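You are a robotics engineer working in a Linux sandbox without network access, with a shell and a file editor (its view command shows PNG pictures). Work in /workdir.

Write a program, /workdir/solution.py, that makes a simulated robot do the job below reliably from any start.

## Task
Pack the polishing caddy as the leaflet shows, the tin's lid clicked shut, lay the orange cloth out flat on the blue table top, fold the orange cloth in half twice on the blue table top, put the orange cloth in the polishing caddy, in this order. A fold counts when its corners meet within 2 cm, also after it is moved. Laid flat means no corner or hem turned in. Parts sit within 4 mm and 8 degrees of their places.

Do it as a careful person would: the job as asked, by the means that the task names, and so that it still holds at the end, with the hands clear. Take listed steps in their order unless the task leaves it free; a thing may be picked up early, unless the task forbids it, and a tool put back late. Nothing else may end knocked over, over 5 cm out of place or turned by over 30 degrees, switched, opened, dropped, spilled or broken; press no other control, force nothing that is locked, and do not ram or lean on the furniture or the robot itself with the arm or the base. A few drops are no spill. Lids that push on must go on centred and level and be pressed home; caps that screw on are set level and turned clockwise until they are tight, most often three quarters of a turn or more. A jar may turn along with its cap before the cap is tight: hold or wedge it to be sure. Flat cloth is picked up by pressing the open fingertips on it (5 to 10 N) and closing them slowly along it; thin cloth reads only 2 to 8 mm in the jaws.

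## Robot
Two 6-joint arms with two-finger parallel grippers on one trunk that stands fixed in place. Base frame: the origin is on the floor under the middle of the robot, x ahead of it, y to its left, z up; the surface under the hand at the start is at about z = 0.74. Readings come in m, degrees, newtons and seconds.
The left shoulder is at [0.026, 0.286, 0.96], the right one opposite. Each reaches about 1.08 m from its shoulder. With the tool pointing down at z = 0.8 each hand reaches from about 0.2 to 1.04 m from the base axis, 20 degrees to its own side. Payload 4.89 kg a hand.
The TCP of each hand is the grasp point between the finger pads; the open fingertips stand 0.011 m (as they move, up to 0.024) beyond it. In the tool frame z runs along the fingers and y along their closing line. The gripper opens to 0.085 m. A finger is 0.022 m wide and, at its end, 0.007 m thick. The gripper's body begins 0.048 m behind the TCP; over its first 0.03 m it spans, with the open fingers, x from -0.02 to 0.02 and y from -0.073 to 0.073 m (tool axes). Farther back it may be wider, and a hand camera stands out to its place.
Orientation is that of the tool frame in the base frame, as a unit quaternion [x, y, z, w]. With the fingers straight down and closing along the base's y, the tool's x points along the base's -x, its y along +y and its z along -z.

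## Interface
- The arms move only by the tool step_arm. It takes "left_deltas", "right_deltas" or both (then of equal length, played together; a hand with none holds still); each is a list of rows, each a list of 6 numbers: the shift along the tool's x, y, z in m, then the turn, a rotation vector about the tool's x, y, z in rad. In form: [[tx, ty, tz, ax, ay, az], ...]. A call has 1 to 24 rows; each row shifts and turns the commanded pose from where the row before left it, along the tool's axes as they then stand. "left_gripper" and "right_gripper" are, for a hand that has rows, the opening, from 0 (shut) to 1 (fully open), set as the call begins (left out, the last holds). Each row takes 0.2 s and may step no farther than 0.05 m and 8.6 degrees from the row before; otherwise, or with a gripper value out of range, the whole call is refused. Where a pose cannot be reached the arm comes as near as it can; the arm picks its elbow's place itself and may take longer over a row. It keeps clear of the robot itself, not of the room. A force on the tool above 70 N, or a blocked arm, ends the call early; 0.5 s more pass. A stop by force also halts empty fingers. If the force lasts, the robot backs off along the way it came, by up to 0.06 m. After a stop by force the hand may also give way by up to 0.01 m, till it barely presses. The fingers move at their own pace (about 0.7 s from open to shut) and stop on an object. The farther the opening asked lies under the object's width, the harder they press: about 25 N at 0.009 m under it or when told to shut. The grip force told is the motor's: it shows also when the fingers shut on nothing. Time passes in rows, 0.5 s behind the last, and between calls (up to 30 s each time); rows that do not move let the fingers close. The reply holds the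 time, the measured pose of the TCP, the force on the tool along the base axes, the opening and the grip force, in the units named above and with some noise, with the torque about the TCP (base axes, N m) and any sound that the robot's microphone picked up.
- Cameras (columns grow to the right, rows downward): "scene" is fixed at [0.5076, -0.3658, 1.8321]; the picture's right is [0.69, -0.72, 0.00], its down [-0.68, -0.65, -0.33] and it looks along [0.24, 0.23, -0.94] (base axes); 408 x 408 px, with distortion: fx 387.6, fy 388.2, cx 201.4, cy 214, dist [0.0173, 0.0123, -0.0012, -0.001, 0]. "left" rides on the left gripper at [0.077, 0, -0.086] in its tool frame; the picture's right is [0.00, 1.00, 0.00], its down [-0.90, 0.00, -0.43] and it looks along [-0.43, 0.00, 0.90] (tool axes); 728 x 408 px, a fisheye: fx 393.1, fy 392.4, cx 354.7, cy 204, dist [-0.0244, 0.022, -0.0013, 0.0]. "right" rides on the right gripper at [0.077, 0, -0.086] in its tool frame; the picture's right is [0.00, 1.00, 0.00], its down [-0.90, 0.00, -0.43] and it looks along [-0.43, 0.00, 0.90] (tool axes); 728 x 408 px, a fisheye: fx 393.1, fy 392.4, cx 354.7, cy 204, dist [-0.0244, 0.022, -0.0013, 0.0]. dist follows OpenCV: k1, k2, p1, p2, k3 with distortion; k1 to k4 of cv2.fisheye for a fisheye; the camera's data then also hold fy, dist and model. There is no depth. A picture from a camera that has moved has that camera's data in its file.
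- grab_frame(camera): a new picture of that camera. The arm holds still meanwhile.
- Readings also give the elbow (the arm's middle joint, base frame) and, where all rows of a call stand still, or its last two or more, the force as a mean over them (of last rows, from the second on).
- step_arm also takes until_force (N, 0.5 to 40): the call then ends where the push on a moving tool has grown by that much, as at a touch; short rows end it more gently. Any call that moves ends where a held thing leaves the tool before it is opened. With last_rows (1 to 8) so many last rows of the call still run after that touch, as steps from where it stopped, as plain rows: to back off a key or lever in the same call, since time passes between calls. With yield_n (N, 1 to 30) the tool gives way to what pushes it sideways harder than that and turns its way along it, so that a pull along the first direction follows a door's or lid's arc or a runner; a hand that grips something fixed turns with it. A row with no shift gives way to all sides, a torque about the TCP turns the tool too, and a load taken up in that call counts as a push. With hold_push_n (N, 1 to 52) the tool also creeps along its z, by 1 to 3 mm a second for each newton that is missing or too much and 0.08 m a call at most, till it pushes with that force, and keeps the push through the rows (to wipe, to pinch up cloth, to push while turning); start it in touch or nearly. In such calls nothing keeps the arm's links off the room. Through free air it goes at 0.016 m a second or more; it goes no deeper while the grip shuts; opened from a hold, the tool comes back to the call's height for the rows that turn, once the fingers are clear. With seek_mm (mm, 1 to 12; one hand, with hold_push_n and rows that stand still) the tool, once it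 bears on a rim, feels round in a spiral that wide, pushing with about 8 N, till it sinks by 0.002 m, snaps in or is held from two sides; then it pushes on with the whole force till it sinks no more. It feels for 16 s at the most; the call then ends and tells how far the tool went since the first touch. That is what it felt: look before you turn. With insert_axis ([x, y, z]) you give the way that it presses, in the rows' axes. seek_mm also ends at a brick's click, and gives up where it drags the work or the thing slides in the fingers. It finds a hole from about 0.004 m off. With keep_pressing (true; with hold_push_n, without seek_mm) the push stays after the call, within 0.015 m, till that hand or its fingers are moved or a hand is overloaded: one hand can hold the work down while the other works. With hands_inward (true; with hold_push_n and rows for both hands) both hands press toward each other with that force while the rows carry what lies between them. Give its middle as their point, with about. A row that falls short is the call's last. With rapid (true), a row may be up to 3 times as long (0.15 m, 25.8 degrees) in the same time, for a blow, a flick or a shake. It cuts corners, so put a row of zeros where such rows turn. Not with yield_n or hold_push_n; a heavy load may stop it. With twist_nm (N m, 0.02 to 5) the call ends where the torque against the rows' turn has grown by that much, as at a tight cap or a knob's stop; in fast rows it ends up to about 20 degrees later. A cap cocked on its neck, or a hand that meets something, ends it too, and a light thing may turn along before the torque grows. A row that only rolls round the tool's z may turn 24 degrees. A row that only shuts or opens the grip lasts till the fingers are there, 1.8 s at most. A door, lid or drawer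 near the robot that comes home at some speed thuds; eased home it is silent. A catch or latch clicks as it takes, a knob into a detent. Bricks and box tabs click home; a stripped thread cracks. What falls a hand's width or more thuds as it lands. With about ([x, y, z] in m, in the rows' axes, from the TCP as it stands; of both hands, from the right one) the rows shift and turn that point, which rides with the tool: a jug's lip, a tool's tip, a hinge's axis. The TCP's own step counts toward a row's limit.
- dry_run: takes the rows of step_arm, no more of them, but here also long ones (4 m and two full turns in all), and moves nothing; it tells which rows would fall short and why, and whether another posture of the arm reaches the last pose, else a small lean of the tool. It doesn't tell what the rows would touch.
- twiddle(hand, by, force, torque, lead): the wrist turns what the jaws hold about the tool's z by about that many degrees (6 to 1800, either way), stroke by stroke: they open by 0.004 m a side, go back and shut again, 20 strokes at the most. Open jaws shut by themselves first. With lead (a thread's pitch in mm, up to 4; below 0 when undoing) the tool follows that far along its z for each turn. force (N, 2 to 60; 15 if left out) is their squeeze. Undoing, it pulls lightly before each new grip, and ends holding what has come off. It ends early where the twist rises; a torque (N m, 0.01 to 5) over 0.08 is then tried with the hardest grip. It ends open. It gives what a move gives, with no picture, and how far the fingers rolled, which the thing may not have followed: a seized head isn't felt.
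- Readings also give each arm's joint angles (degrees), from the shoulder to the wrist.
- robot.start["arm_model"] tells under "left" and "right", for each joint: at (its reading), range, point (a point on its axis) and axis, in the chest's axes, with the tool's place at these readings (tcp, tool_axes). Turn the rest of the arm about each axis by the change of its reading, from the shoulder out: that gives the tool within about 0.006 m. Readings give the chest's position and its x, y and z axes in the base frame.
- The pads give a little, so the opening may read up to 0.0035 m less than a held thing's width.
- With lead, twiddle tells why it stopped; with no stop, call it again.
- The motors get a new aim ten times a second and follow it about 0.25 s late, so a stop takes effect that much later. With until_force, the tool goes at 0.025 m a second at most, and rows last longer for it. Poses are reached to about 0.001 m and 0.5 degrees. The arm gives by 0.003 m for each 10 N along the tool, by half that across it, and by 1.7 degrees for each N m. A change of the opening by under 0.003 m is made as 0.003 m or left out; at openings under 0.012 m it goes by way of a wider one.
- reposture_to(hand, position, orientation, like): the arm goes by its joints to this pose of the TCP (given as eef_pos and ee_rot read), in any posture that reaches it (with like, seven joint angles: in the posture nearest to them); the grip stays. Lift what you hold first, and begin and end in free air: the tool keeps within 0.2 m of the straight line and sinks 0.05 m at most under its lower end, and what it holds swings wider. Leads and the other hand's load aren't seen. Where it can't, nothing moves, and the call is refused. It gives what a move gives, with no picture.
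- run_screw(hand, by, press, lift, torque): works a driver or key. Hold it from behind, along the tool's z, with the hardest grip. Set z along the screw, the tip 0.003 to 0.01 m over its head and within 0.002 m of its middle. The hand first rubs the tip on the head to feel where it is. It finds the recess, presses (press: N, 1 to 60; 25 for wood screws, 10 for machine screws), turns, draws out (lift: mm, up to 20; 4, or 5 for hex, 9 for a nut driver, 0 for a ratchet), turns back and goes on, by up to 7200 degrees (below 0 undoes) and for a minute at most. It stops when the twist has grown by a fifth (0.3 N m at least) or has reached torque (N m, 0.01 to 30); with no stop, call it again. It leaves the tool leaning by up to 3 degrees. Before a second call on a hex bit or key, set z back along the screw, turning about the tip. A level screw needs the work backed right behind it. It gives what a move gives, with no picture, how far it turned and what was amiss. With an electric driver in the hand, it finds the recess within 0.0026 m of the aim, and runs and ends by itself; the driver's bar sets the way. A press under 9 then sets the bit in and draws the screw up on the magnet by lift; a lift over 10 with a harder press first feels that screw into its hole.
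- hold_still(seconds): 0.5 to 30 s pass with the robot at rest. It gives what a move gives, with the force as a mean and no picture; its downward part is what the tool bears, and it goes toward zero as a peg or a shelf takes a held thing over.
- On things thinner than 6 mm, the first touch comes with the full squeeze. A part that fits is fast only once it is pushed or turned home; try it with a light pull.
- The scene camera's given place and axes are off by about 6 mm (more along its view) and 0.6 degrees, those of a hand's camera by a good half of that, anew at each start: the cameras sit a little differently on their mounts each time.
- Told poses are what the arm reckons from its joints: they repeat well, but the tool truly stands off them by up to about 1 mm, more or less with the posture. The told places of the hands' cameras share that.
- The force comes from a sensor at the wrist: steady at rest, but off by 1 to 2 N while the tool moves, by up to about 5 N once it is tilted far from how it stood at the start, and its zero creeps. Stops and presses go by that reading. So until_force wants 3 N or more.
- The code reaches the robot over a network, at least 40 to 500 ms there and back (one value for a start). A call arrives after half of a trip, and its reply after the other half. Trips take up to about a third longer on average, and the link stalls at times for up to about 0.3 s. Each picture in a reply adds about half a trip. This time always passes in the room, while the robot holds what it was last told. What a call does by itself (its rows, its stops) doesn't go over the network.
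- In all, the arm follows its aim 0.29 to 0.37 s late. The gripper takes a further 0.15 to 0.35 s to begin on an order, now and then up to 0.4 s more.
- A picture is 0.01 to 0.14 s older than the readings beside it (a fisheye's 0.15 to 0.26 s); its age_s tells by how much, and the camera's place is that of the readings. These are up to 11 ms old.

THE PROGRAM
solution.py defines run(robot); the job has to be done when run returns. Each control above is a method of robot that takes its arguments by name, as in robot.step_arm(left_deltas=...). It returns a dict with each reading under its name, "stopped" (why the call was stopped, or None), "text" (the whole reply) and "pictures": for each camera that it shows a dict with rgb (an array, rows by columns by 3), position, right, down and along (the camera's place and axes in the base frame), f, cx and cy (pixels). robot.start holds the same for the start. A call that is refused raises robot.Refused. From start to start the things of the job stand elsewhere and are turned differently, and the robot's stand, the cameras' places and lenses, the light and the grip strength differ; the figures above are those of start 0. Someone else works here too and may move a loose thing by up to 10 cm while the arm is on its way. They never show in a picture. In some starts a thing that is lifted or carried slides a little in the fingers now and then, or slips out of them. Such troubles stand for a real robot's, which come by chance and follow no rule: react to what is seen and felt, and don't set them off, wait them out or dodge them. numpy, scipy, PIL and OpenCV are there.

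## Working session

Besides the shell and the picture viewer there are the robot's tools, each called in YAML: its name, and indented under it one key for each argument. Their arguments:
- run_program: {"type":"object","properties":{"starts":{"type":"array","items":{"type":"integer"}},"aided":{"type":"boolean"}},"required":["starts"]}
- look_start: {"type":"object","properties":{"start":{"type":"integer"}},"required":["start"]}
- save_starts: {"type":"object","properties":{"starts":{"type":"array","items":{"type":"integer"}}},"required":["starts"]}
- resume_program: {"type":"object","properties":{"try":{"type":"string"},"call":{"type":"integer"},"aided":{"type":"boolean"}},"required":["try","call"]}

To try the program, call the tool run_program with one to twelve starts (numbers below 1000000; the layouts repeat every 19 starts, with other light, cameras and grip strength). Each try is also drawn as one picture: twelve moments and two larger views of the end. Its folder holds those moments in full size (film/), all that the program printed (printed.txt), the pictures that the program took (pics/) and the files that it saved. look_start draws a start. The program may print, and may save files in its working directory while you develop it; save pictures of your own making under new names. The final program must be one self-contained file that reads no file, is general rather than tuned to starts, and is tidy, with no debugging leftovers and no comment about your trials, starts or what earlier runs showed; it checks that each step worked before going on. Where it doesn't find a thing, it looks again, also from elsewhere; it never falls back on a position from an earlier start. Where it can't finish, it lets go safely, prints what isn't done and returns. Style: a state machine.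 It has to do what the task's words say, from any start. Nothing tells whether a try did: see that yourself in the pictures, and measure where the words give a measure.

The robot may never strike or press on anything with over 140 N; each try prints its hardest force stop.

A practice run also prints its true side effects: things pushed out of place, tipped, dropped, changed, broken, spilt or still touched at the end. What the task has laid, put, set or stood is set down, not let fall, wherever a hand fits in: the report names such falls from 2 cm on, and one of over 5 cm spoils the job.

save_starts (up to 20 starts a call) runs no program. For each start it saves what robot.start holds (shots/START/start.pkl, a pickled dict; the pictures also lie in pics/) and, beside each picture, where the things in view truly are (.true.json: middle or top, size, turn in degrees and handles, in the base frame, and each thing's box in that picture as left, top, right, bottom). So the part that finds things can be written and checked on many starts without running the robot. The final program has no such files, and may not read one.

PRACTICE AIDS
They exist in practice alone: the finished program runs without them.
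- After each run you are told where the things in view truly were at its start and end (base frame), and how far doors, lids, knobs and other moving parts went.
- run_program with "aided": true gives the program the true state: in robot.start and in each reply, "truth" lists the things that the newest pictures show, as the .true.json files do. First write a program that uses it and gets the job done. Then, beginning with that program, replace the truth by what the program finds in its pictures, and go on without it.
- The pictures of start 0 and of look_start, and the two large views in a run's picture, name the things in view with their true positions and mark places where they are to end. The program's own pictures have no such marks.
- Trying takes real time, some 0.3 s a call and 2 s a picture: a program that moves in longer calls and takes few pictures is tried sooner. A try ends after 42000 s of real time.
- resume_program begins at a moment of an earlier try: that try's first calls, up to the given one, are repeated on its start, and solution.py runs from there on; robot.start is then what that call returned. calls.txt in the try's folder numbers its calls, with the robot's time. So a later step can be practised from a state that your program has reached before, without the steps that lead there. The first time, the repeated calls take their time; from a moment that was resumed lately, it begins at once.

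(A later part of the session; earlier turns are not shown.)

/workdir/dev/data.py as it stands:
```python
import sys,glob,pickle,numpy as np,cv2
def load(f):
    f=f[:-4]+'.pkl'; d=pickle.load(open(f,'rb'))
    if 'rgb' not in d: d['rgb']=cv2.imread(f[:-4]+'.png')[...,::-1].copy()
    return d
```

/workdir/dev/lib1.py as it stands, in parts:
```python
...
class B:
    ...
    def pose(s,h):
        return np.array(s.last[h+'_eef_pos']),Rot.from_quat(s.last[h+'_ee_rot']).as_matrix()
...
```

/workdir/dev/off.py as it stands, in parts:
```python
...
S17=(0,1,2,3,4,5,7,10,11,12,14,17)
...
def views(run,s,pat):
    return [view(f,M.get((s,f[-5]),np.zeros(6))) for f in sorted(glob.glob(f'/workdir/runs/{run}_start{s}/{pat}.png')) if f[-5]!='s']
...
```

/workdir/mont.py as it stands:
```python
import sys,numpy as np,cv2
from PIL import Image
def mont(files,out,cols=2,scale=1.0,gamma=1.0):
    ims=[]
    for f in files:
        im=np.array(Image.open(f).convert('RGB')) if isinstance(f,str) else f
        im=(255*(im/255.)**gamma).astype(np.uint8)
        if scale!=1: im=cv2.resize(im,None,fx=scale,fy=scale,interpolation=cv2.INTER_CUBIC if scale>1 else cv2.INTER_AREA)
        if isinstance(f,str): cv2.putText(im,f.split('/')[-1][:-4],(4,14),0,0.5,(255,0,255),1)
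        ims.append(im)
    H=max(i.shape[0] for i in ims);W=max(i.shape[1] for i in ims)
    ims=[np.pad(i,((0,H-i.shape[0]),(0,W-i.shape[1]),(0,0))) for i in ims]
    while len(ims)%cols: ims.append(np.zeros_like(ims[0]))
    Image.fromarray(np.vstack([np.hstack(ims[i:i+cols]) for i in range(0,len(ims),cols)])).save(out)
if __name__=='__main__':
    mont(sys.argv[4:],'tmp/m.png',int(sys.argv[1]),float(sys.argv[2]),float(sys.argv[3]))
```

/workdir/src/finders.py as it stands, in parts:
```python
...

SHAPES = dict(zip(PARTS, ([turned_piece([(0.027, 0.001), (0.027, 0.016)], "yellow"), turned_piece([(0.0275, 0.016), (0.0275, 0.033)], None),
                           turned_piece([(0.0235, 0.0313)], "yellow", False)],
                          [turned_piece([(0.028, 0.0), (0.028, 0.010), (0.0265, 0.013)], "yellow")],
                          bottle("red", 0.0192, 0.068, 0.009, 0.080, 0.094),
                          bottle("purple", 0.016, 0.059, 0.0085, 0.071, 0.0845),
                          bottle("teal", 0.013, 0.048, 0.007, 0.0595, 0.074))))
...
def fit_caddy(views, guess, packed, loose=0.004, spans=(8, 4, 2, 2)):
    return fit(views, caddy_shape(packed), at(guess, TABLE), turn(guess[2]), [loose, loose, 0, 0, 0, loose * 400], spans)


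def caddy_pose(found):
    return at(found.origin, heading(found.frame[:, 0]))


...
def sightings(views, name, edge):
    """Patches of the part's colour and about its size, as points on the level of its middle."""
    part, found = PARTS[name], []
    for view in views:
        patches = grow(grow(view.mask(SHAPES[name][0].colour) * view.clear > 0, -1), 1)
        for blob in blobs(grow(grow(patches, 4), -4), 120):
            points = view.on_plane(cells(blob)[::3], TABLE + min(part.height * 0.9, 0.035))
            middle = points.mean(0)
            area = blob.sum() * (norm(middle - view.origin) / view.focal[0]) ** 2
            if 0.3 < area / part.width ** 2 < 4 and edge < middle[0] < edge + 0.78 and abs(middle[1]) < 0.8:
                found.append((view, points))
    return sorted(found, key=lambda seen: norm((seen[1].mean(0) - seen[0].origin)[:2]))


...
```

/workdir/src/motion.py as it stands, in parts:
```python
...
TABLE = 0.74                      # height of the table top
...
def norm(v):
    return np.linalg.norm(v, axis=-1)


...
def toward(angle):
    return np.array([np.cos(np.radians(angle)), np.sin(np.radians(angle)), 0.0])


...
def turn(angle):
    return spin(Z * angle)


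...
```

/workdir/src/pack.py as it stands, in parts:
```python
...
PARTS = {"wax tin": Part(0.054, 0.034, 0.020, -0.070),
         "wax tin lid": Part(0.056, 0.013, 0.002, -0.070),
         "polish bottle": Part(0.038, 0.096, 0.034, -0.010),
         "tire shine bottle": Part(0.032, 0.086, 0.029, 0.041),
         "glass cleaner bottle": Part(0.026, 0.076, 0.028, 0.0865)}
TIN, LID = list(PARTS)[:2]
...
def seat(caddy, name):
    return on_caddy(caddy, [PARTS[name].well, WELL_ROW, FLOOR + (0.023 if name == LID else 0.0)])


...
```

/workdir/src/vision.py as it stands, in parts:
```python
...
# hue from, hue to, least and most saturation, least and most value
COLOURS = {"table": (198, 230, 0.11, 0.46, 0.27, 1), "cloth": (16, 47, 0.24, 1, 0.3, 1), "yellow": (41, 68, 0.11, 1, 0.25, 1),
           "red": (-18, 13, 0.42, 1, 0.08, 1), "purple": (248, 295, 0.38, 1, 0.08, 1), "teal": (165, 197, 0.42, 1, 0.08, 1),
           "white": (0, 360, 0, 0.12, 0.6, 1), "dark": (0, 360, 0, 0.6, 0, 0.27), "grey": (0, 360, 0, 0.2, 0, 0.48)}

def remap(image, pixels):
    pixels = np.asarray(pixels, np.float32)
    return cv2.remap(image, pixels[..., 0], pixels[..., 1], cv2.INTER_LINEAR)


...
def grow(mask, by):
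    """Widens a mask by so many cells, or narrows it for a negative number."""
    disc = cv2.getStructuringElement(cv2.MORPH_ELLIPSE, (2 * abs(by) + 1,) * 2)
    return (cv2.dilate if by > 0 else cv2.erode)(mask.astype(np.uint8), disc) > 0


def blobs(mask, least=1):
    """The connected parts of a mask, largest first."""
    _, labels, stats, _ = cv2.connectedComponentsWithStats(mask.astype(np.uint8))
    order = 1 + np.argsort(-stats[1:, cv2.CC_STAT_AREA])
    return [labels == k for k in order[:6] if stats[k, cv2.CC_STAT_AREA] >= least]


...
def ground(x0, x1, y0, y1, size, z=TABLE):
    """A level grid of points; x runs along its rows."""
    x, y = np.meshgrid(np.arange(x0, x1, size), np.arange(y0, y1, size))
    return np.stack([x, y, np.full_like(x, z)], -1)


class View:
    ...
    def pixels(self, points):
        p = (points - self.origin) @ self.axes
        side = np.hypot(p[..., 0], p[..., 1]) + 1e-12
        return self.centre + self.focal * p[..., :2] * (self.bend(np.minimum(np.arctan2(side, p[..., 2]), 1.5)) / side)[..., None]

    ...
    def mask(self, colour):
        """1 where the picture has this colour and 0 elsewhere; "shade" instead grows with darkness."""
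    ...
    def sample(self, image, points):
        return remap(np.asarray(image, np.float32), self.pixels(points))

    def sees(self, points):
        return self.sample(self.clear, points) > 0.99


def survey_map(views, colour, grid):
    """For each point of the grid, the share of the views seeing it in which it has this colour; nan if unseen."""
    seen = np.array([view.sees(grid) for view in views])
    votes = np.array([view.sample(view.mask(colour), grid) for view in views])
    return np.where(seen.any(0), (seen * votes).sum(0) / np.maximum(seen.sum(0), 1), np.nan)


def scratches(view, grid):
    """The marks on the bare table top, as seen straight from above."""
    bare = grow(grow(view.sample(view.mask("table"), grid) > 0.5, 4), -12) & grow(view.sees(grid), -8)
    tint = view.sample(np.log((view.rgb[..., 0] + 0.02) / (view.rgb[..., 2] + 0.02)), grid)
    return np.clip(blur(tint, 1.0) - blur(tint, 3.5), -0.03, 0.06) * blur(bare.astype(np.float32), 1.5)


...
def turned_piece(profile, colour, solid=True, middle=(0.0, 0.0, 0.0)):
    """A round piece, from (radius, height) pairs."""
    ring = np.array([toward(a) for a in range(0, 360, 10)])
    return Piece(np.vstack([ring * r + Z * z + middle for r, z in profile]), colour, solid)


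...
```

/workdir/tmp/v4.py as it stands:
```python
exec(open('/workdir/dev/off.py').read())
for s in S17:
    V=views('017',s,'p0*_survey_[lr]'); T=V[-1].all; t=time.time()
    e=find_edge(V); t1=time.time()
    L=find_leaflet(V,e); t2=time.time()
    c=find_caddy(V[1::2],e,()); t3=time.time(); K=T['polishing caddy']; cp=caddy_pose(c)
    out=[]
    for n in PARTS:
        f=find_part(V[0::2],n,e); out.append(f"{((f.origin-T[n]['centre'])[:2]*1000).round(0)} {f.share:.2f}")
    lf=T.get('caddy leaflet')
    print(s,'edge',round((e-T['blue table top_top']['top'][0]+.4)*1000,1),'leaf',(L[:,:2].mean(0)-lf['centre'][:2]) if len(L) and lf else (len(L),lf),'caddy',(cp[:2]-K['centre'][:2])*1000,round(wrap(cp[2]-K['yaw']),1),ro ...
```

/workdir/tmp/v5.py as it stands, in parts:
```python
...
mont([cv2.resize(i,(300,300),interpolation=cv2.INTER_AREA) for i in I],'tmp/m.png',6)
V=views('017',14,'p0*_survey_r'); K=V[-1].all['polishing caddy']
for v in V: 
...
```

View /workdir/tmp/m.png

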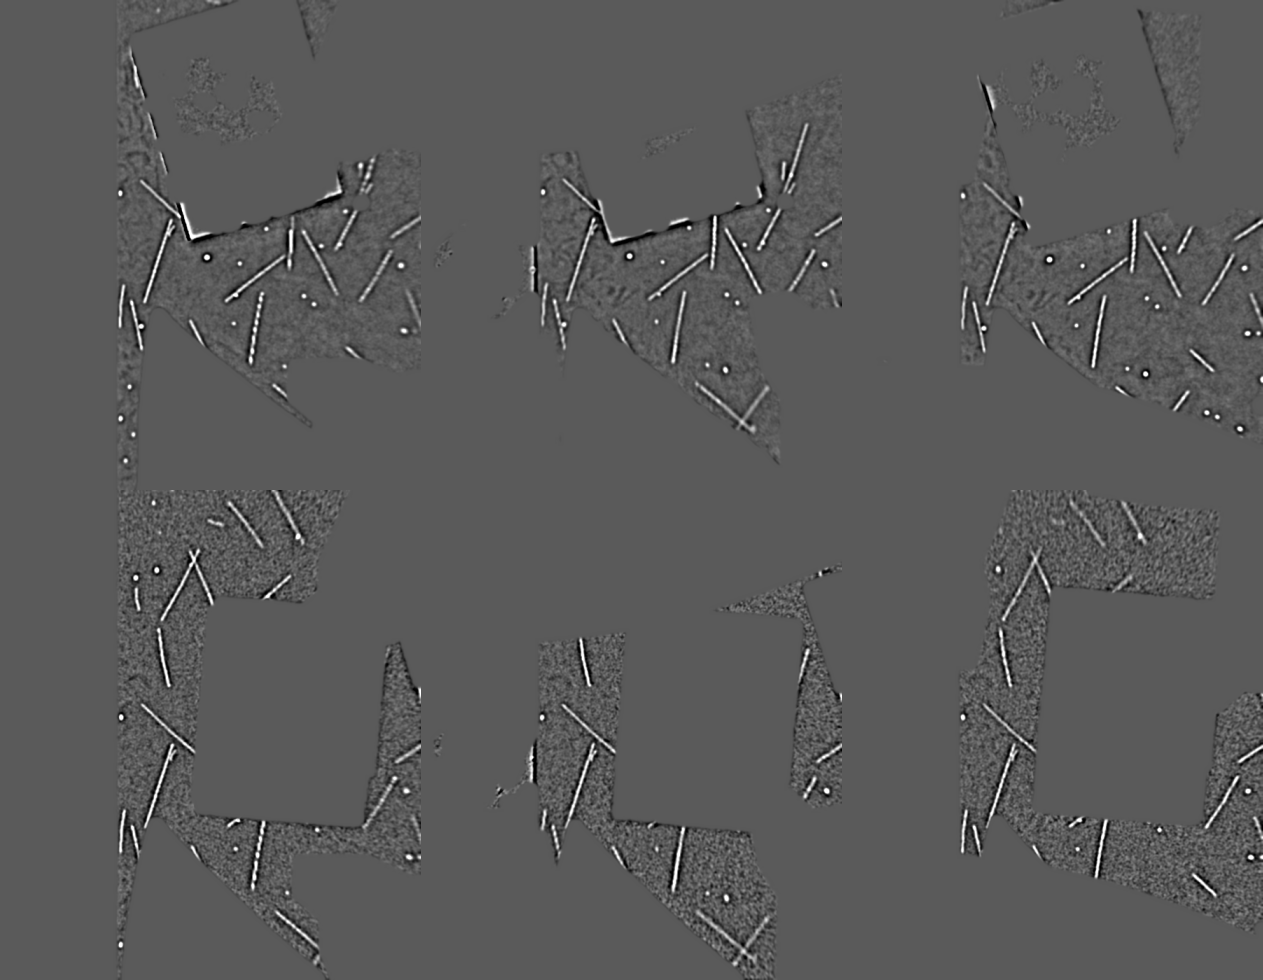

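```bash
cd /workdir && python3 - <<'EOF'
s=open('src/vision.py').read()
s=s.replace('''COLOURS = {"table": (198, 230, 0.11, 0.46, 0.27, 1), "cloth": (16, 47, 0.24, 1, 0.3, 1), "yellow": (41, 68, 0.11, 1, 0.25, 1),
''','''COLOURS = {"table": (198, 230, 0.11, 0.46, 0.27, 1), "cloth": (16, 47, 0.24, 1, 0.3, 1),
           "yellow": (41, 68, 0.11, 1, 0.25, 1), "gold": (28, 72, 0.09, 1, 0.15, 1),
''')
s=s.replace('''    bare = grow(grow(view.sample(view.mask("table"), grid) > 0.5, 4), -12) & grow(view.sees(grid), -8)
''','''    top, value = view.sample(view.mask("table"), grid) > 0.5, view.sample(view.hsv[..., 2], grid)
    top &= value > 0.65 * np.percentile(np.r_[value[top], 0.0], 70)
    bare = grow(grow(grow(top, -1), 5), -12) & grow(view.sees(grid), -8)
''')
open('src/vision.py','w').write(s)
s=open('src/finders.py').read()
s=s.replace('''[turned_piece([(0.027, 0.001), (0.027, 0.016)], "yellow")''','''[turned_piece([(0.027, 0.001), (0.027, 0.016)], "gold")''').replace('''turned_piece([(0.0235, 0.0313)], "yellow", False)''','''turned_piece([(0.0238, 0.0313)], "gold", False)''').replace('''(0.0265, 0.013)], "yellow")''','''(0.0265, 0.013)], "gold")''')
s=s.replace('''    part, found = PARTS[name], []
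    for view in views:
        patches = grow(grow(view.mask(SHAPES[name][0].colour) * view.clear > 0, -1), 1)''','''    part, found = PARTS[name], []
    for view in views:
        patches = grow(grow(view.mask(SHAPES[name][0].colour.replace("gold", "yellow")) * view.clear > 0, -1), 1)''')
s+='''

Cloth = namedtuple("Cloth", "corners area whole")       # corners run anticlockwise; whole: none of it is out of sight


def find_cloth(views, middle, z=TABLE + 0.003):
    """The largest four-sided figure inside the outline of the cloth that lies around middle."""
    size = 0.0015
    grid = ground(middle[0] - 0.34, middle[0] + 0.34, middle[1] - 0.34, middle[1] + 0.34, size, z)
    share = survey_map(views, "cloth", grid)
    found = blobs(grow(grow(share > 0.5, -1), 1), 3000)
    if not found:
        return None
    rim = max(cv2.findContours(found[0].astype(np.uint8), cv2.RETR_EXTERNAL, cv2.CHAIN_APPROX_NONE)[0], key=len)
    hull = cv2.approxPolyDP(cv2.convexHull(rim), 0.7, True)[:, 0].astype(np.float32)
    best = max(combinations(hull, 4), key=lambda four: cv2.contourArea(np.array(four)))
    whole = not (grow(found[0], 3) & np.pad(np.isnan(share[1:-1, 1:-1]), 1, constant_values=True)).any()
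    return Cloth(grid[0, 0] + np.pad(best, ((0, 0), (0, 1))) * size, cv2.contourArea(rim) * size ** 2, whole)
'''
open('src/finders.py','w').write(s)
EOF
python3 tmp/v4.py | cut -d'|' -f2; cat > tmp/v6.py <<'EOF'
exec(open('/workdir/dev/off.py').read())
for tag in('heap','flat','fold1','slid','fold2','twisted','end'):
  print(tag)
  for s in (7,8,0,16,14,2,3,12,4,5,17,9):
    V=views('021',s,f'p*_{tag}_*')
    if not V: continue
    T=V[-1].all['orange cloth']; O=np.array(T['corners']); t=time.time()
    c=find_cloth(V,O.mean(0))
    if c is None: print(s,None); continue
    O=O[[np.argmin(norm((O-p)[:,:2])) for p in c.corners]]
    print(' ',s,'c' if (s,'l') in M else ' ',c.whole,((c.corners-O)[:,:2]*1000).round().astype(int).tolist(),(norm(c.corners-np.roll(c.corners,1,0))*1000).round(),round(c.area,4),round(c.area/cv2.contourArea(c.corners[:,:2].astype(np.float32),True),3),round(time.time()-t,2))
EOF
python3 tmp/v6.py
```

```text
 [ 1. -1.] 0.86 [ 2. -1.] 1.00 [ 1. -1.] 0.87 [ 1. -1.] 0.95 [ 0. -1.] 0.91 t [0.16 0.04 0.39 0.32]
 [ 0. -1.] 0.75 [ 0. -1.] 0.96 [-1. -0.] 0.93 [-0. -0.] 0.94 [ 0. -0.] 0.96 t [0.12 0.04 0.4  0.31]
 [-0.  0.] 0.57 [-1. -0.] 0.94 [0. 1.] 0.92 [ 0. -0.] 0.96 [-0.  1.] 0.93 t [0.13 0.04 0.4  0.38]
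 [0. 1.] 0.86 [1. 0.] 0.98 [1. 0.] 0.91 [ 0. -0.] 0.96 [-0.  1.] 0.92 t [0.1  0.04 0.36 0.33]
 [-0.  0.] 0.75 [-0.  0.] 0.98 [-0.  1.] 0.84 [-0. -1.] 0.94 [-0. -1.] 0.85 t [0.12 0.04 0.41 0.31]
 [ 1. -2.] 0.91 [ 0. -1.] 0.96 [ 0. -2.] 0.91 [ 1. -1.] 0.94 [ 1. -0.] 0.87 t [0.11 0.04 0.4  0.35]
 [0. 0.] 0.92 [1. 0.] 0.97 [0. 0.] 0.88 [-0.  0.] 0.91 [1. 0.] 0.96 t [0.12 0.04 0.41 0.35]
 [1. 1.] 0.87 [0. 1.] 0.92 [2. 1.] 0.87 [1. 1.] 0.91 [1. 1.] 0.97 t [0.13 0.05 0.4  0.36]
 [ 1. -0.] 0.98 [0. 0.] 1.00 [ 2. -0.] 0.91 [1. 1.] 0.96 [1. 1.] 0.93 t [0.11 0.05 0.48 0.37]
 [-1. -0.] 0.86 [-1.  0.] 0.94 [0. 0.] 0.87 [-0.  0.] 0.86 [0. 0.] 0.84 t [0.13 0.04 0.39 0.36]
 [1. 0.] 0.72 [-0.  0.] 0.99 [0. 1.] 0.85 [0. 0.] 0.95 [0. 0.] 0.95 t [0.12 0.04 0.44 0.39]
 [ 1. -0.] 0.83 [ 1. -1.] 1.00 [1. 0.] 0.86 [ 1. -0.] 0.90 [ 1. -0.] 0.91 t [0.12 0.04 0.4  0.36]
heap
  7 c False [[2, -1], [10, 5], [-4, -2], [18, -1]] [305. 364.  99. 287.] 0.0597 1.017 0.05
  8   False [[2, -9], [14, -1], [1, -5], [18, -4]] [309. 368. 102. 291.] 0.0618 1.018 0.06
  0 c False [[3, -4], [9, -4], [-5, -3], [24, -3]] [306. 359. 106. 278.] 0.0604 1.038 0.04
  16   False [[-9, 1], [0, 7], [-12, 4], [27, 1]] [306. 366. 101. 268.] 0.0532 0.948 0.04
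  14 c False [[3, -1], [7, -1], [-3, 0], [58, -2]] [308. 358. 105. 247.] 0.0506 0.961 0.04
  2 c False [[1, -1], [8, -1], [-4, -2], [24, 0]] [306. 360. 105. 281.] 0.0601 1.03 0.04
  3 c False [[4, -4], [10, -3], [-2, -2], [18, 0]] [310. 360. 106. 288.] 0.0618 1.026 0.04
  12 c False [[1, -1], [11, 6], [-28, -4], [14, -2]] [305. 367. 102. 266.] 0.0593 1.017 0.04
  4 c False [[1, 0], [8, 4], [-3, -1], [59, 4]] [306. 362. 102. 246.] 0.0496 0.95 0.04
  5 c False [[3, -5], [7, -4], [-1, -3], [82, 2]] [315. 359. 105. 225.] 0.0473 0.954 0.04
  17 c True [[3, -1], [10, -2], [-2, -2], [2, -2]] [306. 360. 105. 304.] 0.0623 1.003 0.04
  9   True [[4, 6], [2, 1], [-9, -1], [3, -3]] [298. 349. 103. 296.] 0.0589 1.002 0.04
flat
  7 c True [[3, 0], [3, 5], [-6, 0], [0, -2]] [312. 311. 311. 305.] 0.0959 1.001 0.07
  8   True [[0, 2], [-1, -3], [0, -7], [7, -2]] [302. 311. 309. 302.] 0.0961 1.029 0.06
  0 c True [[4, 0], [1, 3], [-3, -2], [2, -4]] [309. 308. 309. 306.] 0.0955 1.008 0.07
  16   True [[10, 2], [-11, 5], [-12, 3], [-9, 3]] [316. 290. 314. 308.] 0.096 1.022 0.06
  14 c True [[-9, -5], [-2, -2], [3, 0], [1, 4]] [300. 318. 306. 309.] 0.0952 1.002 0.06
  2 c True [[3, 1], [2, 4], [-5, 0], [0, -2]] [311. 309. 311. 302.] 0.0955 1.006 0.06
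  3 c True [[0, 2], [0, -2], [5, 0], [1, 2]] [309. 314. 306. 311.] 0.0961 1.001 0.07
  12 c True [[1, 1], [-4, 0], [0, -5], [2, -1]] [308. 314. 308. 309.] 0.0962 1.005 0.08
  4 c True [[2, 0], [2, 3], [-4, -1], [0, -6]] [305. 311. 311. 306.] 0.0959 1.012 0.07
  5 c True [[-1, 1], [0, -4], [0, -6], [2, 2]] [309. 311. 311. 308.] 0.0961 1.004 0.07
  17 c True [[-2, 2], [0, -4], [4, -1], [1, 3]] [308. 309. 306. 309.] 0.0954 1.006 0.06
  9   True [[-2, -3], [-4, -3], [1, -6], [6, 8]] [303. 320. 296. 305.] 0.0914 0.979 0.08
fold1
  7 c False [[0, 2], [2, 3], [-2, 3], [5, 26]] [316. 161. 319. 131.] 0.0458 0.99 0.03
  8   False [[8, 1], [1, -1], [5, 27], [10, -6]] [165. 324. 129. 321.] 0.047 0.993 0.04
  0 c False [[2, 0], [3, 1], [6, 27], [1, -2]] [162. 317. 129. 315.] 0.0456 0.991 0.04
  16   False [[-2, -4], [-11, -9], [146, 9], [-6, -8]] [162. 327. 203. 167.] 0.0331 0.911 0.04
  14 c False [[1, 2], [-3, 1], [5, 27], [-3, 2]] [161. 321. 127. 313.] 0.0456 0.999 0.04
  2 c False [[1, 4], [-4, 2], [6, 26], [-7, 0]] [162. 323. 129. 309.] 0.0457 0.997 0.04
  3 c False [[3, 4], [-2, 0], [5, 18], [-1, 0]] [164. 323. 135. 315.] 0.0472 0.994 0.03
  12 c False [[3, 2], [2, 3], [4, 27], [-3, 1]] [162. 317. 131. 313.] 0.046 0.999 0.03
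  4 c False [[3, 3], [-3, -1], [2, 24], [-1, -1]] [164. 324. 132. 315.] 0.0469 0.993 0.04
  5 c False [[3, 2], [-1, 2], [5, 30], [-1, -1]] [162. 321. 125. 315.] 0.0453 0.995 0.03
  17 c False [[3, 2], [-2, 4], [4, 22], [-3, 0]] [162. 321. 134. 313.] 0.0466 0.995 0.03
  9   False [[0, 17], [-16, -4], [-78, 13], [-1, 3]] [139. 297. 131. 237.] 0.0414 1.252 0.04
slid
  7 c False [[2, 5], [1, 4], [3, 10], [-1, 1]] [163. 321. 147. 309.] 0.0491 1.007 0.03
  8   False [[1, 10], [10, -4], [7, 3], [8, -4]] [144. 317. 165. 317.] 0.0501 1.024 0.04
  0 c False [[1, 2], [3, 2], [2, 11], [-2, -1]] [164. 320. 147. 309.] 0.0491 1.005 0.03
  16   False [[-2, -4], [-9, -4], [-2, 4], [-7, -8]] [163. 329. 146. 309.] 0.0491 1.0 0.04
  14 c False [[-1, 4], [3, 5], [4, 10], [-5, 2]] [164. 317. 149. 306.] 0.049 1.008 0.03
  2 c False [[-2, 6], [-3, 5], [5, 6], [-5, 0]] [164. 321. 152. 305.] 0.0494 1.003 0.03
  3 c False [[4, 4], [-1, 1], [3, 3], [0, -2]] [165. 326. 152. 312.] 0.0501 0.993 0.04
  12 c False [[3, 0], [2, -2], [5, 10], [-1, 0]] [161. 318. 146. 306.] 0.0488 1.02 0.04
  4 c False [[0, 3], [3, -2], [3, 9], [0, -1]] [164. 315. 147. 308.] 0.0491 1.016 0.04
  5 c False [[4, 3], [-1, 3], [5, 12], [-1, -7]] [169. 326. 144. 310.] 0.0487 0.982 0.04
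  17 c False [[2, 4], [-2, 5], [4, 1], [-1, 1]] [162. 323. 155. 308.] 0.0499 1.0 0.04
  9   False [[5, 3], [-12, 1], [-27, 11], [-1, 3]] [153. 299.  95. 288.] 0.0415 1.176 0.04
fold2
  7 c False [[14, -1], [0, 3], [4, 4], [-3, 8]] [164. 140. 155. 161.] 0.0256 1.075 0.05
  8   False [[10, 4], [8, 5], [8, 24], [-4, 15]] [155. 162. 147. 163.] 0.0262 1.069 0.03
  0 c False [[0, 0], [-2, 4], [-1, 18], [-7, 17]] [148. 164. 145. 160.] 0.0253 1.065 0.03
  16   False [[-7, -3], [-2, -2], [5, 7], [-8, 11]] [150. 158. 137. 157.] 0.0237 1.053 0.04
  14 c False [[-1, 2], [3, 4], [5, 11], [-6, 20]] [146. 164. 141. 148.] 0.0246 1.103 0.03
  2 c False [[-3, 2], [2, 2], [-1, 1], [0, 11]] [144. 154. 152. 152.] 0.0252 1.121 0.04
  3 c False [[-4, -8], [2, 3], [5, 20], [0, 11]] [151. 173. 146. 161.] 0.0254 1.029 0.04
  12 c False [[-2, 0], [1, 4], [-2, 18], [-6, 20]] [150. 166. 149. 157.] 0.0257 1.06 0.04
  4 c False [[3, 6], [-1, 2], [1, 3], [-5, 15]] [170. 144. 158. 147.] 0.0257 1.08 0.04
  5 c False [[22, 0], [8, 8], [5, 5], [0, 3]] [164. 129. 156. 161.] 0.0258 1.118 0.04
  17 c False [[0, 0], [7, 6], [4, 11], [2, 6]] [140. 170. 144. 161.] 0.0255 1.091 0.03
  9   True [[-9, -3], [-1, -6], [3, 26], [1, 3]] [145. 113. 141. 174.] 0.0216 1.081 0.04
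twisted
  7 c True [[4, -5], [6, 5], [0, -2], [2, 4]] [153. 159. 163. 162.] 0.0269 1.066 0.04
  8   False [[6, -8], [23, -10], [8, -1], [0, -1]] [160. 148. 168. 151.] 0.0261 1.068 0.04
  0 c True [[5, -3], [20, -3], [3, 1], [6, -7]] [158. 152. 174. 147.] 0.0258 1.044 0.03
  16   False [[-7, -1], [0, -3], [8, 8], [-11, 24]] [163. 142. 156. 140.] 0.0231 1.029 0.03
  14 c True [[2, -2], [12, -14], [2, 0], [1, 2]] [160. 138. 170. 146.] 0.0251 1.077 0.04
  2 c False [[4, 1], [2, -1], [17, 3], [1, 2]] [160. 137. 147. 148.] 0.0249 1.141 0.03
  3 c True [[4, -3], [18, -11], [2, 1], [2, 0]] [166. 148. 173. 155.] 0.0258 1.012 0.03
  12 c False [[15, 3], [16, 3], [1, 3], [1, -1]] [152. 159. 150. 161.] 0.0255 1.058 0.03
  4 c True [[5, -4], [14, 1], [0, 0], [-1, 1]] [162. 149. 172. 150.] 0.026 1.04 0.03
  5 c False [[6, -7], [6, -2], [12, -2], [0, 1]] [158. 159. 152. 154.] 0.0262 1.08 0.04
  17 c True [[6, -6], [15, -13], [3, -1], [3, 3]] [171. 139. 173. 140.] 0.026 1.087 0.04
  9   True [[-3, 4], [21, -8], [2, -1], [2, 9]] [114. 142. 171. 143.] 0.021 1.058 0.04
end
  7 c True [[0, 0], [8, 3], [1, -2], [0, -1]] [134. 163. 136. 132.] 0.022 1.115 0.04
  8   True [[6, -8], [6, -8], [0, -9], [1, -4]] [142. 153. 140. 143.] 0.0232 1.117 0.04
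  0 c True [[9, -3], [4, 1], [1, 1], [0, -1]] [169. 157. 135. 140.] 0.0242 1.077 0.04
  16   True [[5, -14], [-4, -4], [-3, -3], [-3, -5]] [135. 172. 151. 145.] 0.0245 1.09 0.03
  14 c False [[2, -13], [0, -1], [0, -1], [0, -1]] [147. 168. 154. 123.] 0.0232 1.075 0.04
  3 c True [[5, -10], [6, -1], [2, 1], [-1, -1]] [147. 169. 140. 141.] 0.0242 1.099 0.04
  12 c True [[0, -5], [7, -6], [0, -1], [0, -2]] [158. 143. 167. 118.] 0.0235 1.115 0.04
  4 c True [[3, -10], [1, -2], [0, 0], [-1, -2]] [143. 166. 139. 149.] 0.0241 1.096 0.04
  5 c True [[6, -11], [3, -2], [0, -1], [-2, -1]] [151. 166. 147. 147.] 0.0253 1.089 0.04
  17 c True [[4, -10], [6, -2], [1, -1], [-1, -1]] [139. 160. 134. 160.] 0.0241 1.113 0.03
  9   True [[0, -6], [2, -1], [-22, -24], [-2, -1]] [137. 165. 159. 135.] 0.0241 1.105 0.04
```

```bash
cd /workdir && cat > tmp/v7.py <<'EOF'
exec(open('/workdir/dev/off.py').read())
I=[]
for s in (7,0,3,17):
  for tag in('heap','fold1','slid','fold2','twisted','end'):
    V=views('021',s,f'p*_{tag}_*'); T=V[-1].all['orange cloth']; O=np.array(T['corners']); m=O.mean(0)
    h=0.2 if tag in('heap','fold1','slid') else 0.14; size=h/150
    g=ground(m[0]-h,m[0]+h,m[1]-h,m[1]+h,size,TABLE+.003); v=V[-1]
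    im=(remap(v.rgb,v.pixels(g))*255*(0.5+0.5*v.sees(g))[...,None]).astype(np.uint8).copy(); px=lambda p:tuple(((p-g[0,0])[:2]/size).round().astype(int).tolist())
    for p in O: cv2.circle(im,px(p),4,(0,255,0),1)
    for p in T['own_corners']: cv2.circle(im,px(np.array(p)),2,(255,0,255),-1)
    for p in find_cloth(V,m).corners: cv2.drawMarker(im,px(p),(255,255,255),0,8)
    I.append(im[:300,:300])
mont(I,'tmp/m.png',6)
EOF
python3 tmp/v7.py
```

```text
(no output)
```

View /workdir/tmp/m.png

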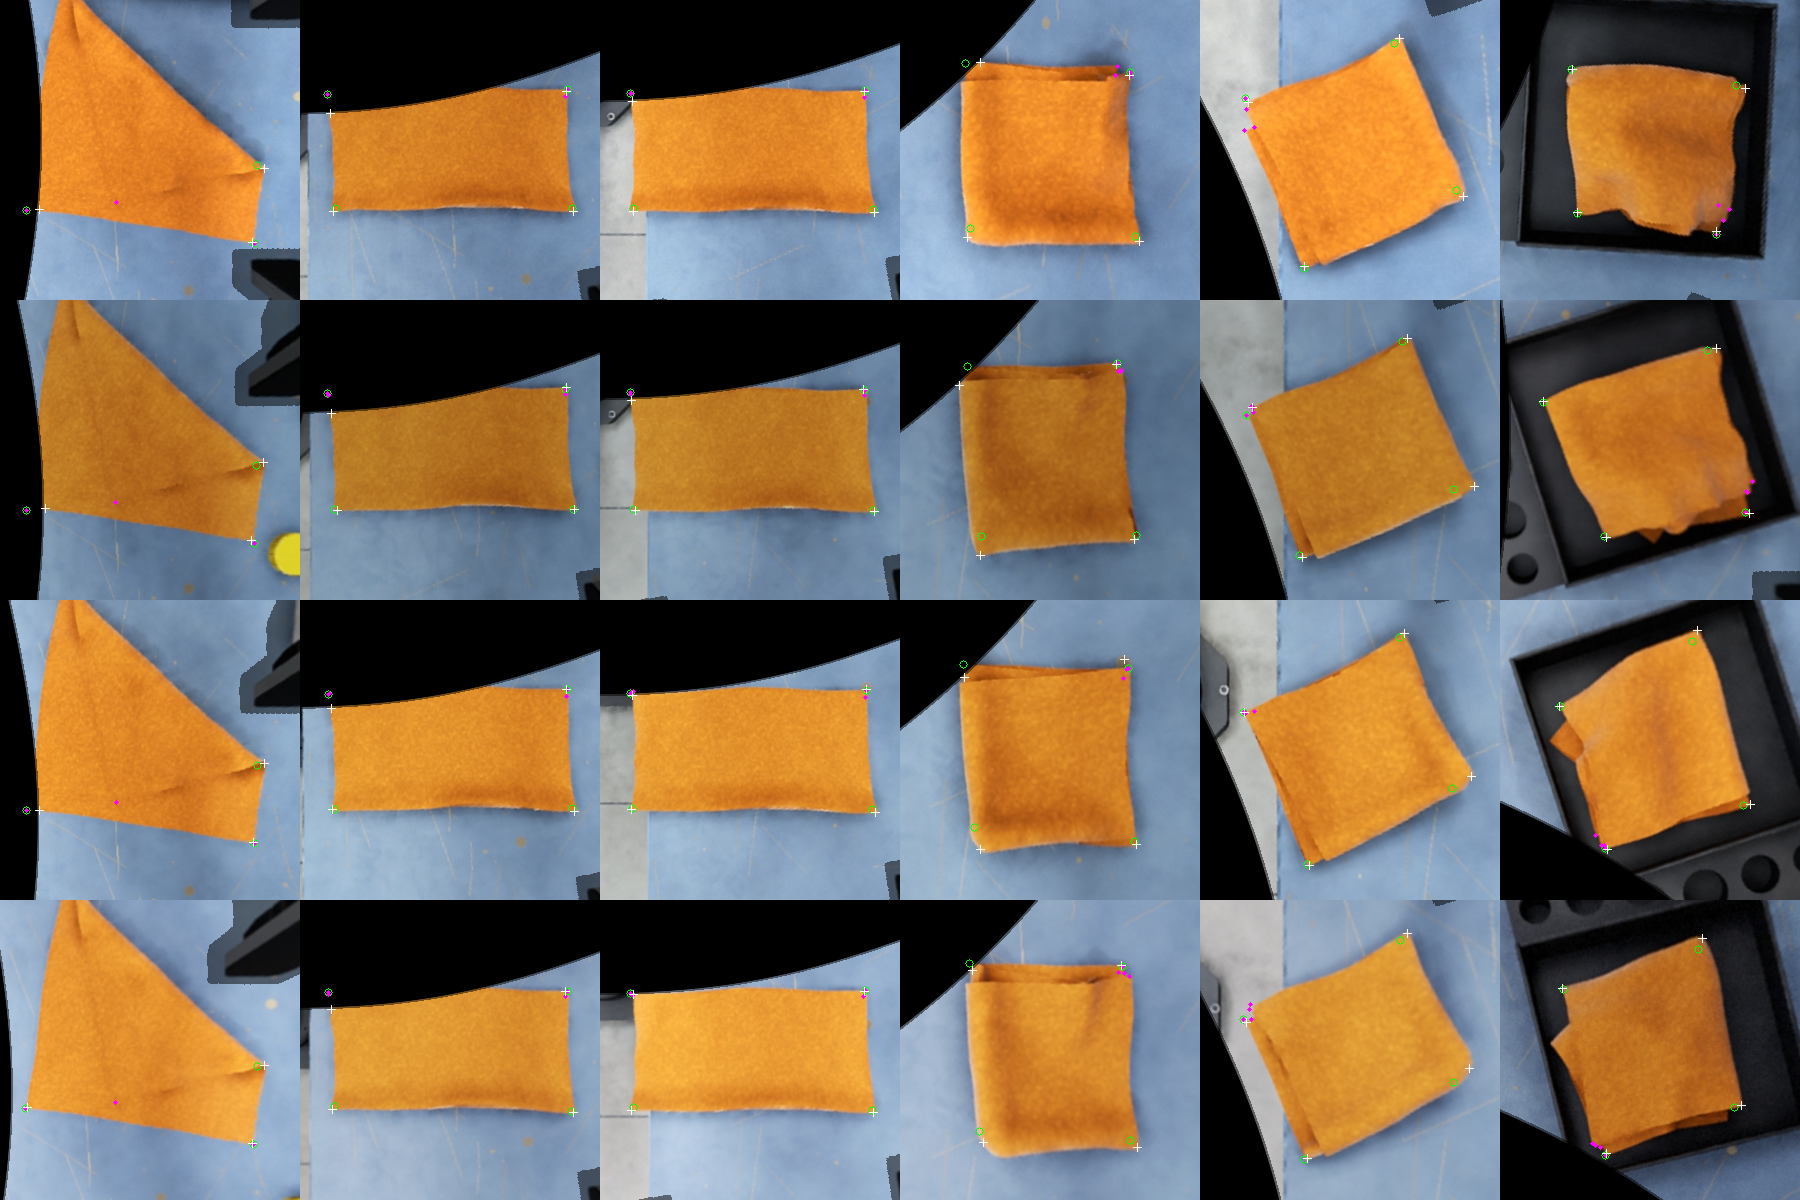

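```bash
cd /workdir && grep -h "left the tool" runs/021_start*/log.txt | cut -c1-260 | head -12; echo; for s in 1 3 5 7; do grep -n -A14 "^inhand wax tin lid" runs/017_start$s/log.txt | cut -c1-230; echo; done
```

```text
    if 'left the tool' not in self.last['stopped']: raise Trouble('stop')

63:inhand wax tin lid [-0.0011, -0.002, -0.0025] 0 off [0.0019, -0.0005, 0.0]
64-#46 t95.0 pack.insert 3 {} r [0.615, -0.2789, 0.8018] F[0.1, 0.1, -0.5] w0.0551
65-#47 t96.5 pack.insert 7 {'until_force': 4} r [0.6146, -0.2789, 0.7975] F[0.0, -0.2, -0.5] w0.0551 stopped in row 3 (right hand): the force on the tool changed by as much as was asked; the commanded pose now lies on the row's li
66-high 0.0084
67-#48 t114.0 pack.insert 2 {'hold_push_n': 10, 'seek_mm': 5} r [0.6178, -0.281, 0.7912] F[-0.7, 4.4, 6.9] w0.0551 the right tool went since the first touch: [0.0029, -0.0021, -0.006]
68-high 0.0021 [0.0018, -0.0015]
69-#49 t115.8 insert.let_go 1 {'right_gripper': 0.8} r [0.6178, -0.281, 0.7911] F[-0.5, 0.1, -0.1] w0.0679
70-#50 t117.1 insert.let_go 2 {} r [0.6167, -0.2825, 0.8346] F[0.6, 0.4, -0.6] w0.0679
71-#51 pic p15_insert_r
72-lid [0.0039, -0.004, 0.0065] 19
73-#52 t119.3 pack.insert 1 {'right_gripper': 0.0} r [0.6134, -0.281, 0.8314] F[0.9, -0.2, -0.9] w0.0
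74-#53 t120.4 pack.insert 1 {} r [0.6136, -0.2802, 0.8155] F[0.2, 0.5, 4.7] w0.0
75-#54 t121.6 pack.insert 6 {'until_force': 4} r [0.6134, -0.2801, 0.8155] F[0.6, 0.1, 0.6] w0.0 stopped in row 2 (right hand): the force on the tool changed by as much as was asked; the commanded pose now lies on the row's line, 
76-#55 t123.7 pack.insert 6 {'hold_push_n': 48} r [0.6137, -0.2794, 0.8141] F[-9.6, 4.1, 46.8] w0.0
77-#56 t125.9 pack.insert 2 {'right_gripper': 1.0} r [0.6128, -0.2808, 0.8538] F[-0.1, 0.5, -0.7] w0.0853

63:inhand wax tin lid [-0.0, 0.0, -0.0005] 0 off [-0.0006, 0.0029, 0.0]
64-#46 t78.1 pack.insert 3 {} r [0.5586, -0.2788, 0.8069] F[0.1, -0.8, 1.2] w0.0558
65-#47 t79.3 pack.insert 7 {'until_force': 4} r [0.559, -0.279, 0.8055] F[0.4, 0.2, -0.1] w0.0558 stopped in row 3 (right hand): the force on the tool changed by as much as was asked; the commanded pose now lies on the row's line,
66-high 0.0164
67-#48 t88.8 pack.insert 2 {'hold_push_n': 10, 'seek_mm': 5} r [0.5594, -0.2792, 0.7973] F[0.2, 0.4, 0.1] w0.0547 the right tool went since the first touch: [0.0001, -0.0005, -0.0075] stopped in row 2 (right hand): it sank and bea
68-high 0.0082 [0.001, -0.0001]
69-#49 t90.2 insert.let_go 1 {'right_gripper': 0.8} r [0.5594, -0.2792, 0.7973] F[0.1, 1.0, 0.2] w0.0677
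70-#50 t91.5 insert.let_go 2 {} r [0.5592, -0.2793, 0.8434] F[0.0, 0.2, 0.4] w0.0677
71-#51 pic p15_insert_r
72-lid [-0.001, 0.001, 0.0145] 3
73-#52 t93.4 pack.insert 1 {'right_gripper': 0.0} r [0.5593, -0.2819, 0.8352] F[1.1, -0.1, 1.0] w0.0
74-#53 t94.4 pack.insert 1 {} r [0.5596, -0.2822, 0.8194] F[-0.8, -0.9, 7.7] w0.0
75-#54 t95.6 pack.insert 6 {'until_force': 4} r [0.5599, -0.2823, 0.8196] F[0.3, 0.4, 2.6] w0.0 stopped in row 2 (right hand): the force on the tool changed by as much as was asked; the commanded pose now lies on the row's line, a
76-#55 t97.6 pack.insert 6 {'hold_push_n': 48} r [0.5605, -0.2831, 0.8185] F[-6.3, -4.0, 47.0] w0.0
77-#56 t99.5 pack.insert 2 {'right_gripper': 1.0} r [0.5592, -0.2818, 0.8598] F[-0.3, -0.3, -0.2] w0.0853

62:inhand wax tin lid [0.0004, -0.0009, 0.0005] 0 off [0.002, -0.0002, 0.0]
63-#45 t86.9 pack.insert 3 {} r [0.6182, -0.5709, 0.8065] F[-0.1, -0.4, 0.3] w0.0548
64-#46 t88.5 pack.insert 7 {'until_force': 4} r [0.6182, -0.5706, 0.7992] F[0.2, -0.3, 0.3] w0.0548 stopped in row 4 (right hand): the force on the tool changed by as much as was asked; the commanded pose now lies on the row's lin
65-high 0.0101
66-#47 t96.3 pack.insert 2 {'hold_push_n': 10, 'seek_mm': 5} r [0.6152, -0.5683, 0.7892] F[0.4, -0.4, 1.2] w0.0548 the right tool went since the first touch: [-0.0032, 0.0024, -0.0098] heard: snap stopped in row 2 (right hand): it
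67-high 0.0001 [-0.0024, 0.0019]
68-#48 t97.8 insert.let_go 1 {'right_gripper': 0.8} r [0.6152, -0.5683, 0.7892] F[-0.4, -0.2, 0.0] w0.0679
69-#49 t99.2 insert.let_go 2 {} r [0.6153, -0.5682, 0.8345] F[0.0, -0.4, -1.0] w0.0679
70-#50 pic p15_insert_r
71-lid [-0.0006, 0.0011, 0.0015] 0
72-#51 t101.5 pack.insert 1 {'right_gripper': 0.0} r [0.6158, -0.5701, 0.8344] F[0.3, 0.1, -0.8] w0.0
73-#52 t102.7 pack.insert 1 {} r [0.6159, -0.5702, 0.8167] F[0.4, 0.2, -0.2] w0.0
74-#53 t104.6 pack.insert 6 {'until_force': 4} r [0.6162, -0.5702, 0.8047] F[-0.3, -0.1, 1.2] w0.0 stopped in row 6 (right hand): the force on the tool changed by as much as was asked; the commanded pose now lies on the row's line
75-#54 t106.7 pack.insert 6 {'hold_push_n': 48} r [0.6167, -0.5704, 0.8036] F[-8.9, 2.1, 48.3] w0.0
76-#55 t109.1 pack.insert 2 {'right_gripper': 1.0} r [0.6156, -0.5703, 0.8434] F[0.0, -0.2, -0.9] w0.0853

63:inhand wax tin lid [-0.0007, 0.0038, -0.0015] 0 off [-0.0002, 0.001, 0.0]
64-#46 t88.4 pack.insert 3 {} r [0.7088, -0.3449, 0.8027] F[0.8, -0.2, 0.9] w0.0552
65-#47 t89.7 pack.insert 7 {'until_force': 4} r [0.7091, -0.3452, 0.7982] F[0.6, 0.0, 1.3] w0.0552 stopped in row 3 (right hand): the force on the tool changed by as much as was asked; the commanded pose now lies on the row's line
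66-high 0.0091
67-#48 t94.7 pack.insert 2 {'hold_push_n': 10, 'seek_mm': 5} r [0.7076, -0.3465, 0.7873] F[0.7, -0.7, 1.5] w0.0552 the right tool went since the first touch: [-0.0016, -0.0016, -0.0108] heard: snap stopped in row 2 (right hand): i
68-high -0.0018 [-0.0009, 0.0024]
69-#49 t96.6 pack.insert 6 {'hold_push_n': 48} r [0.7091, -0.3465, 0.7802] F[-8.6, -2.0, 46.8] w0.0552
70-high -0.0089
71-#50 t97.5 pack.insert 1 {} r [0.7093, -0.3466, 0.7803] F[-1.2, -1.4, 20.8] w0.0552
72-#51 t99.2 insert.let_go 1 {'right_gripper': 0.8} r [0.709, -0.3465, 0.7794] F[0.0, -0.1, 0.6] w0.0689
73-#52 t100.5 insert.let_go 2 {} r [0.7078, -0.347, 0.8178] F[0.4, 0.2, 0.4] w0.0689
74-#53 pic p15_insert_r
75-RESULT wax tin lid [-0.0005, 0.0, 0.0015] 0 [0.813, -0.277, 90.0]
76-pick right polish bottle [0.654, 0.226, 0.74] (np.float64(3.4780737868192757), 0, 0, -60)
77-travel right 0.8254 0.8971 0.0271 0.0424
```

```bash
cd /workdir && cat > tmp/v8.py <<'EOF'
exec(open('/workdir/dev/off.py').read())
R={n:[] for n in PARTS}; C=[]
for s in S17:
    if (s,'r') not in M: continue
    for v in views('017',s,'p*_insert_r'):
        for n in PARTS:
            if n in v.T and norm(np.array(v.T[n]['centre'])-v.pose[:3])<0.04 and abs(v.width-PARTS[n].width)<0.005 and v.T[n].get('tilt',0)<3:
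                foot=np.array(v.T[n]['centre'])-Z*PARTS[n].height/2; fr=turn(v.pose[3])
                f=fit([v],SHAPES[n],foot+fr@[.002,0,.002],fr,[.003,.0007,.003,0,3,0],(16,8,4,2))
                K=v.T['polishing caddy']; k=np.array([*K['centre'][:2],K['yaw']]); packed=list(PARTS)[:list(PARTS).index(n)]
                c=fit_caddy([v],k+[.002,-.002,0.5],packed); cp=caddy_pose(c); e=(seat(cp,n)-seat(k,n))@fr*1000; d=(f.origin-foot)@fr*1000
                R[n].append([*d,np.degrees((fr.T@f.frame)[0,2]),f.share,f.count,*e[:2],c.share,c.count,*(d-e)[:2],v.pose[4:]@toward(v.pose[3])[:2]])
for n in R:
    A=np.array(R[n]); print(n,'dx dy dz tilt share count | ex ey share count | rel'); print(A.round(1)) if n in(TIN,'polish bottle') else 0; print(' mean',A.mean(0),'\n sd  ',A.std(0))
EOF
python3 tmp/v8.py
```

```text
wax tin dx dy dz tilt share count | ex ey share count | rel
[[ -1.3  -0.    3.6   1.1   1.   93.    0.5   0.4   0.8 301.   -1.9  -0.4   9.9]
 [ -1.8  -0.6   2.5   1.2   0.9  78.   -2.3  -0.9   0.7 217.    0.6   0.3   0.3]
 [ -2.2  -0.    3.2   1.    1.   90.   -0.7   0.5   0.7 250.   -1.5  -0.5   0.1]
 [ -0.6  -0.1   3.2   1.4   0.9  81.   -0.7  -0.7   0.8 254.    0.1   0.6  -0.1]
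 [ -1.8  -0.7   4.2   0.9   1.   89.   -0.    0.    0.7 289.   -1.7  -0.7  -0.1]
 [ -2.1   0.    4.1   1.1   1.   86.    0.2   1.2   0.7 286.   -2.2  -1.2   0.1]
 [ -1.9  -0.5   2.9   0.2   1.   95.    1.   -0.5   0.8 343.   -2.9   0.   30.1]
 [ -0.6   0.3   4.    1.2   1.   91.    2.4   1.1   0.8 318.   -3.   -0.8  -0.1]
 [ -2.5   0.8   3.9   1.2   1.   80.    1.    1.1   0.7 281.   -3.5  -0.3   0.5]
 [ -2.   -0.5   2.5   1.2   0.8  71.   -1.   -0.9   0.8 240.   -1.    0.4  -0.1]
 [ -0.7   1.5   3.3   1.1   0.9  84.    2.4   0.5   0.8 296.   -3.1   1.    0.2]]
 mean [ -1.58   0.03   3.39   1.07   0.94  85.27   0.25   0.17   0.77 279.55  -1.84  -0.15   3.71] 
 sd   [ 0.64  0.63  0.58  0.3   0.06  6.93  1.37  0.78  0.04 34.86  1.25  0.63  8.82]
wax tin lid dx dy dz tilt share count | ex ey share count | rel
 mean [  0.28   0.16   0.45   1.04   0.74  44.4    0.03  -0.18   0.89 238.8    0.26   0.34   3.  ] 
 sd   [ 0.42  0.51  0.58  0.57  0.07  5.04  0.8   1.05  0.03 21.95  0.55  1.19  9.01]
polish bottle dx dy dz tilt share count | ex ey share count | rel
[[  2.4   0.4  -4.7  -0.8   1.   33.    0.7  -0.2   0.5 102.    1.7   0.6  -0.7]
 [  2.3  -1.   -2.2  -0.6   0.9  47.    0.6  -1.    0.4 111.    1.7  -0.    0.1]
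 [  2.5  -0.1  -1.5  -4.4   1.   51.   -0.9  -1.5   0.7 171.    3.3   1.4  19.6]
 [  2.5   0.7  -3.2  -4.    1.   47.   -0.7  -1.2   0.4  91.    3.2   1.8   0. ]
 [  2.2  -0.7  -3.9  -1.4   1.   38.    0.2  -0.3   0.7 183.    2.1  -0.4   0.3]
 [  2.5   0.2  -3.9  -4.1   0.8  47.   -0.9   0.8   0.6 151.    3.4  -0.6  -0.2]
 [  1.9  -0.   -4.3  -1.1   1.   37.    1.1   0.3   0.8 196.    0.8  -0.3  -0.5]
 [  2.8   1.1  -1.1  -0.8   0.9  60.    0.7   1.9   0.6 120.    2.1  -0.8  19.8]
 [  5.4   0.4  -5.1  -3.7   0.8  56.   -1.3  -0.3   0.7 174.    6.7   0.6  20. ]]
 mean [  2.73   0.1   -3.33  -2.33   0.94  46.22  -0.05  -0.15   0.61 144.33   2.78   0.25   6.49] 
 sd   [ 0.98  0.63  1.36  1.56  0.08  8.42  0.83  1.01  0.12 36.73  1.61  0.87  9.42]
tire shine bottle dx dy dz tilt share count | ex ey share count | rel
 mean [  2.13   0.07  -3.23  -2.91   0.96  35.67  -0.34   0.41   0.61 113.33   2.47  -0.34   4.32] 
 sd   [ 1.32  0.46  2.75  2.25  0.08  7.12  1.19  1.08  0.13 39.53  1.73  0.89  6.98]
glass cleaner bottle dx dy dz tilt share count | ex ey share count | rel
 mean [ -0.32   0.05   1.35   0.06   0.87  27.56  -0.5    0.27   0.77 104.22   0.18  -0.21   4.45] 
 sd   [ 1.41  0.71  1.65  2.56  0.08  5.81  0.83  1.19  0.06 12.61  1.53  0.84  6.82]
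```

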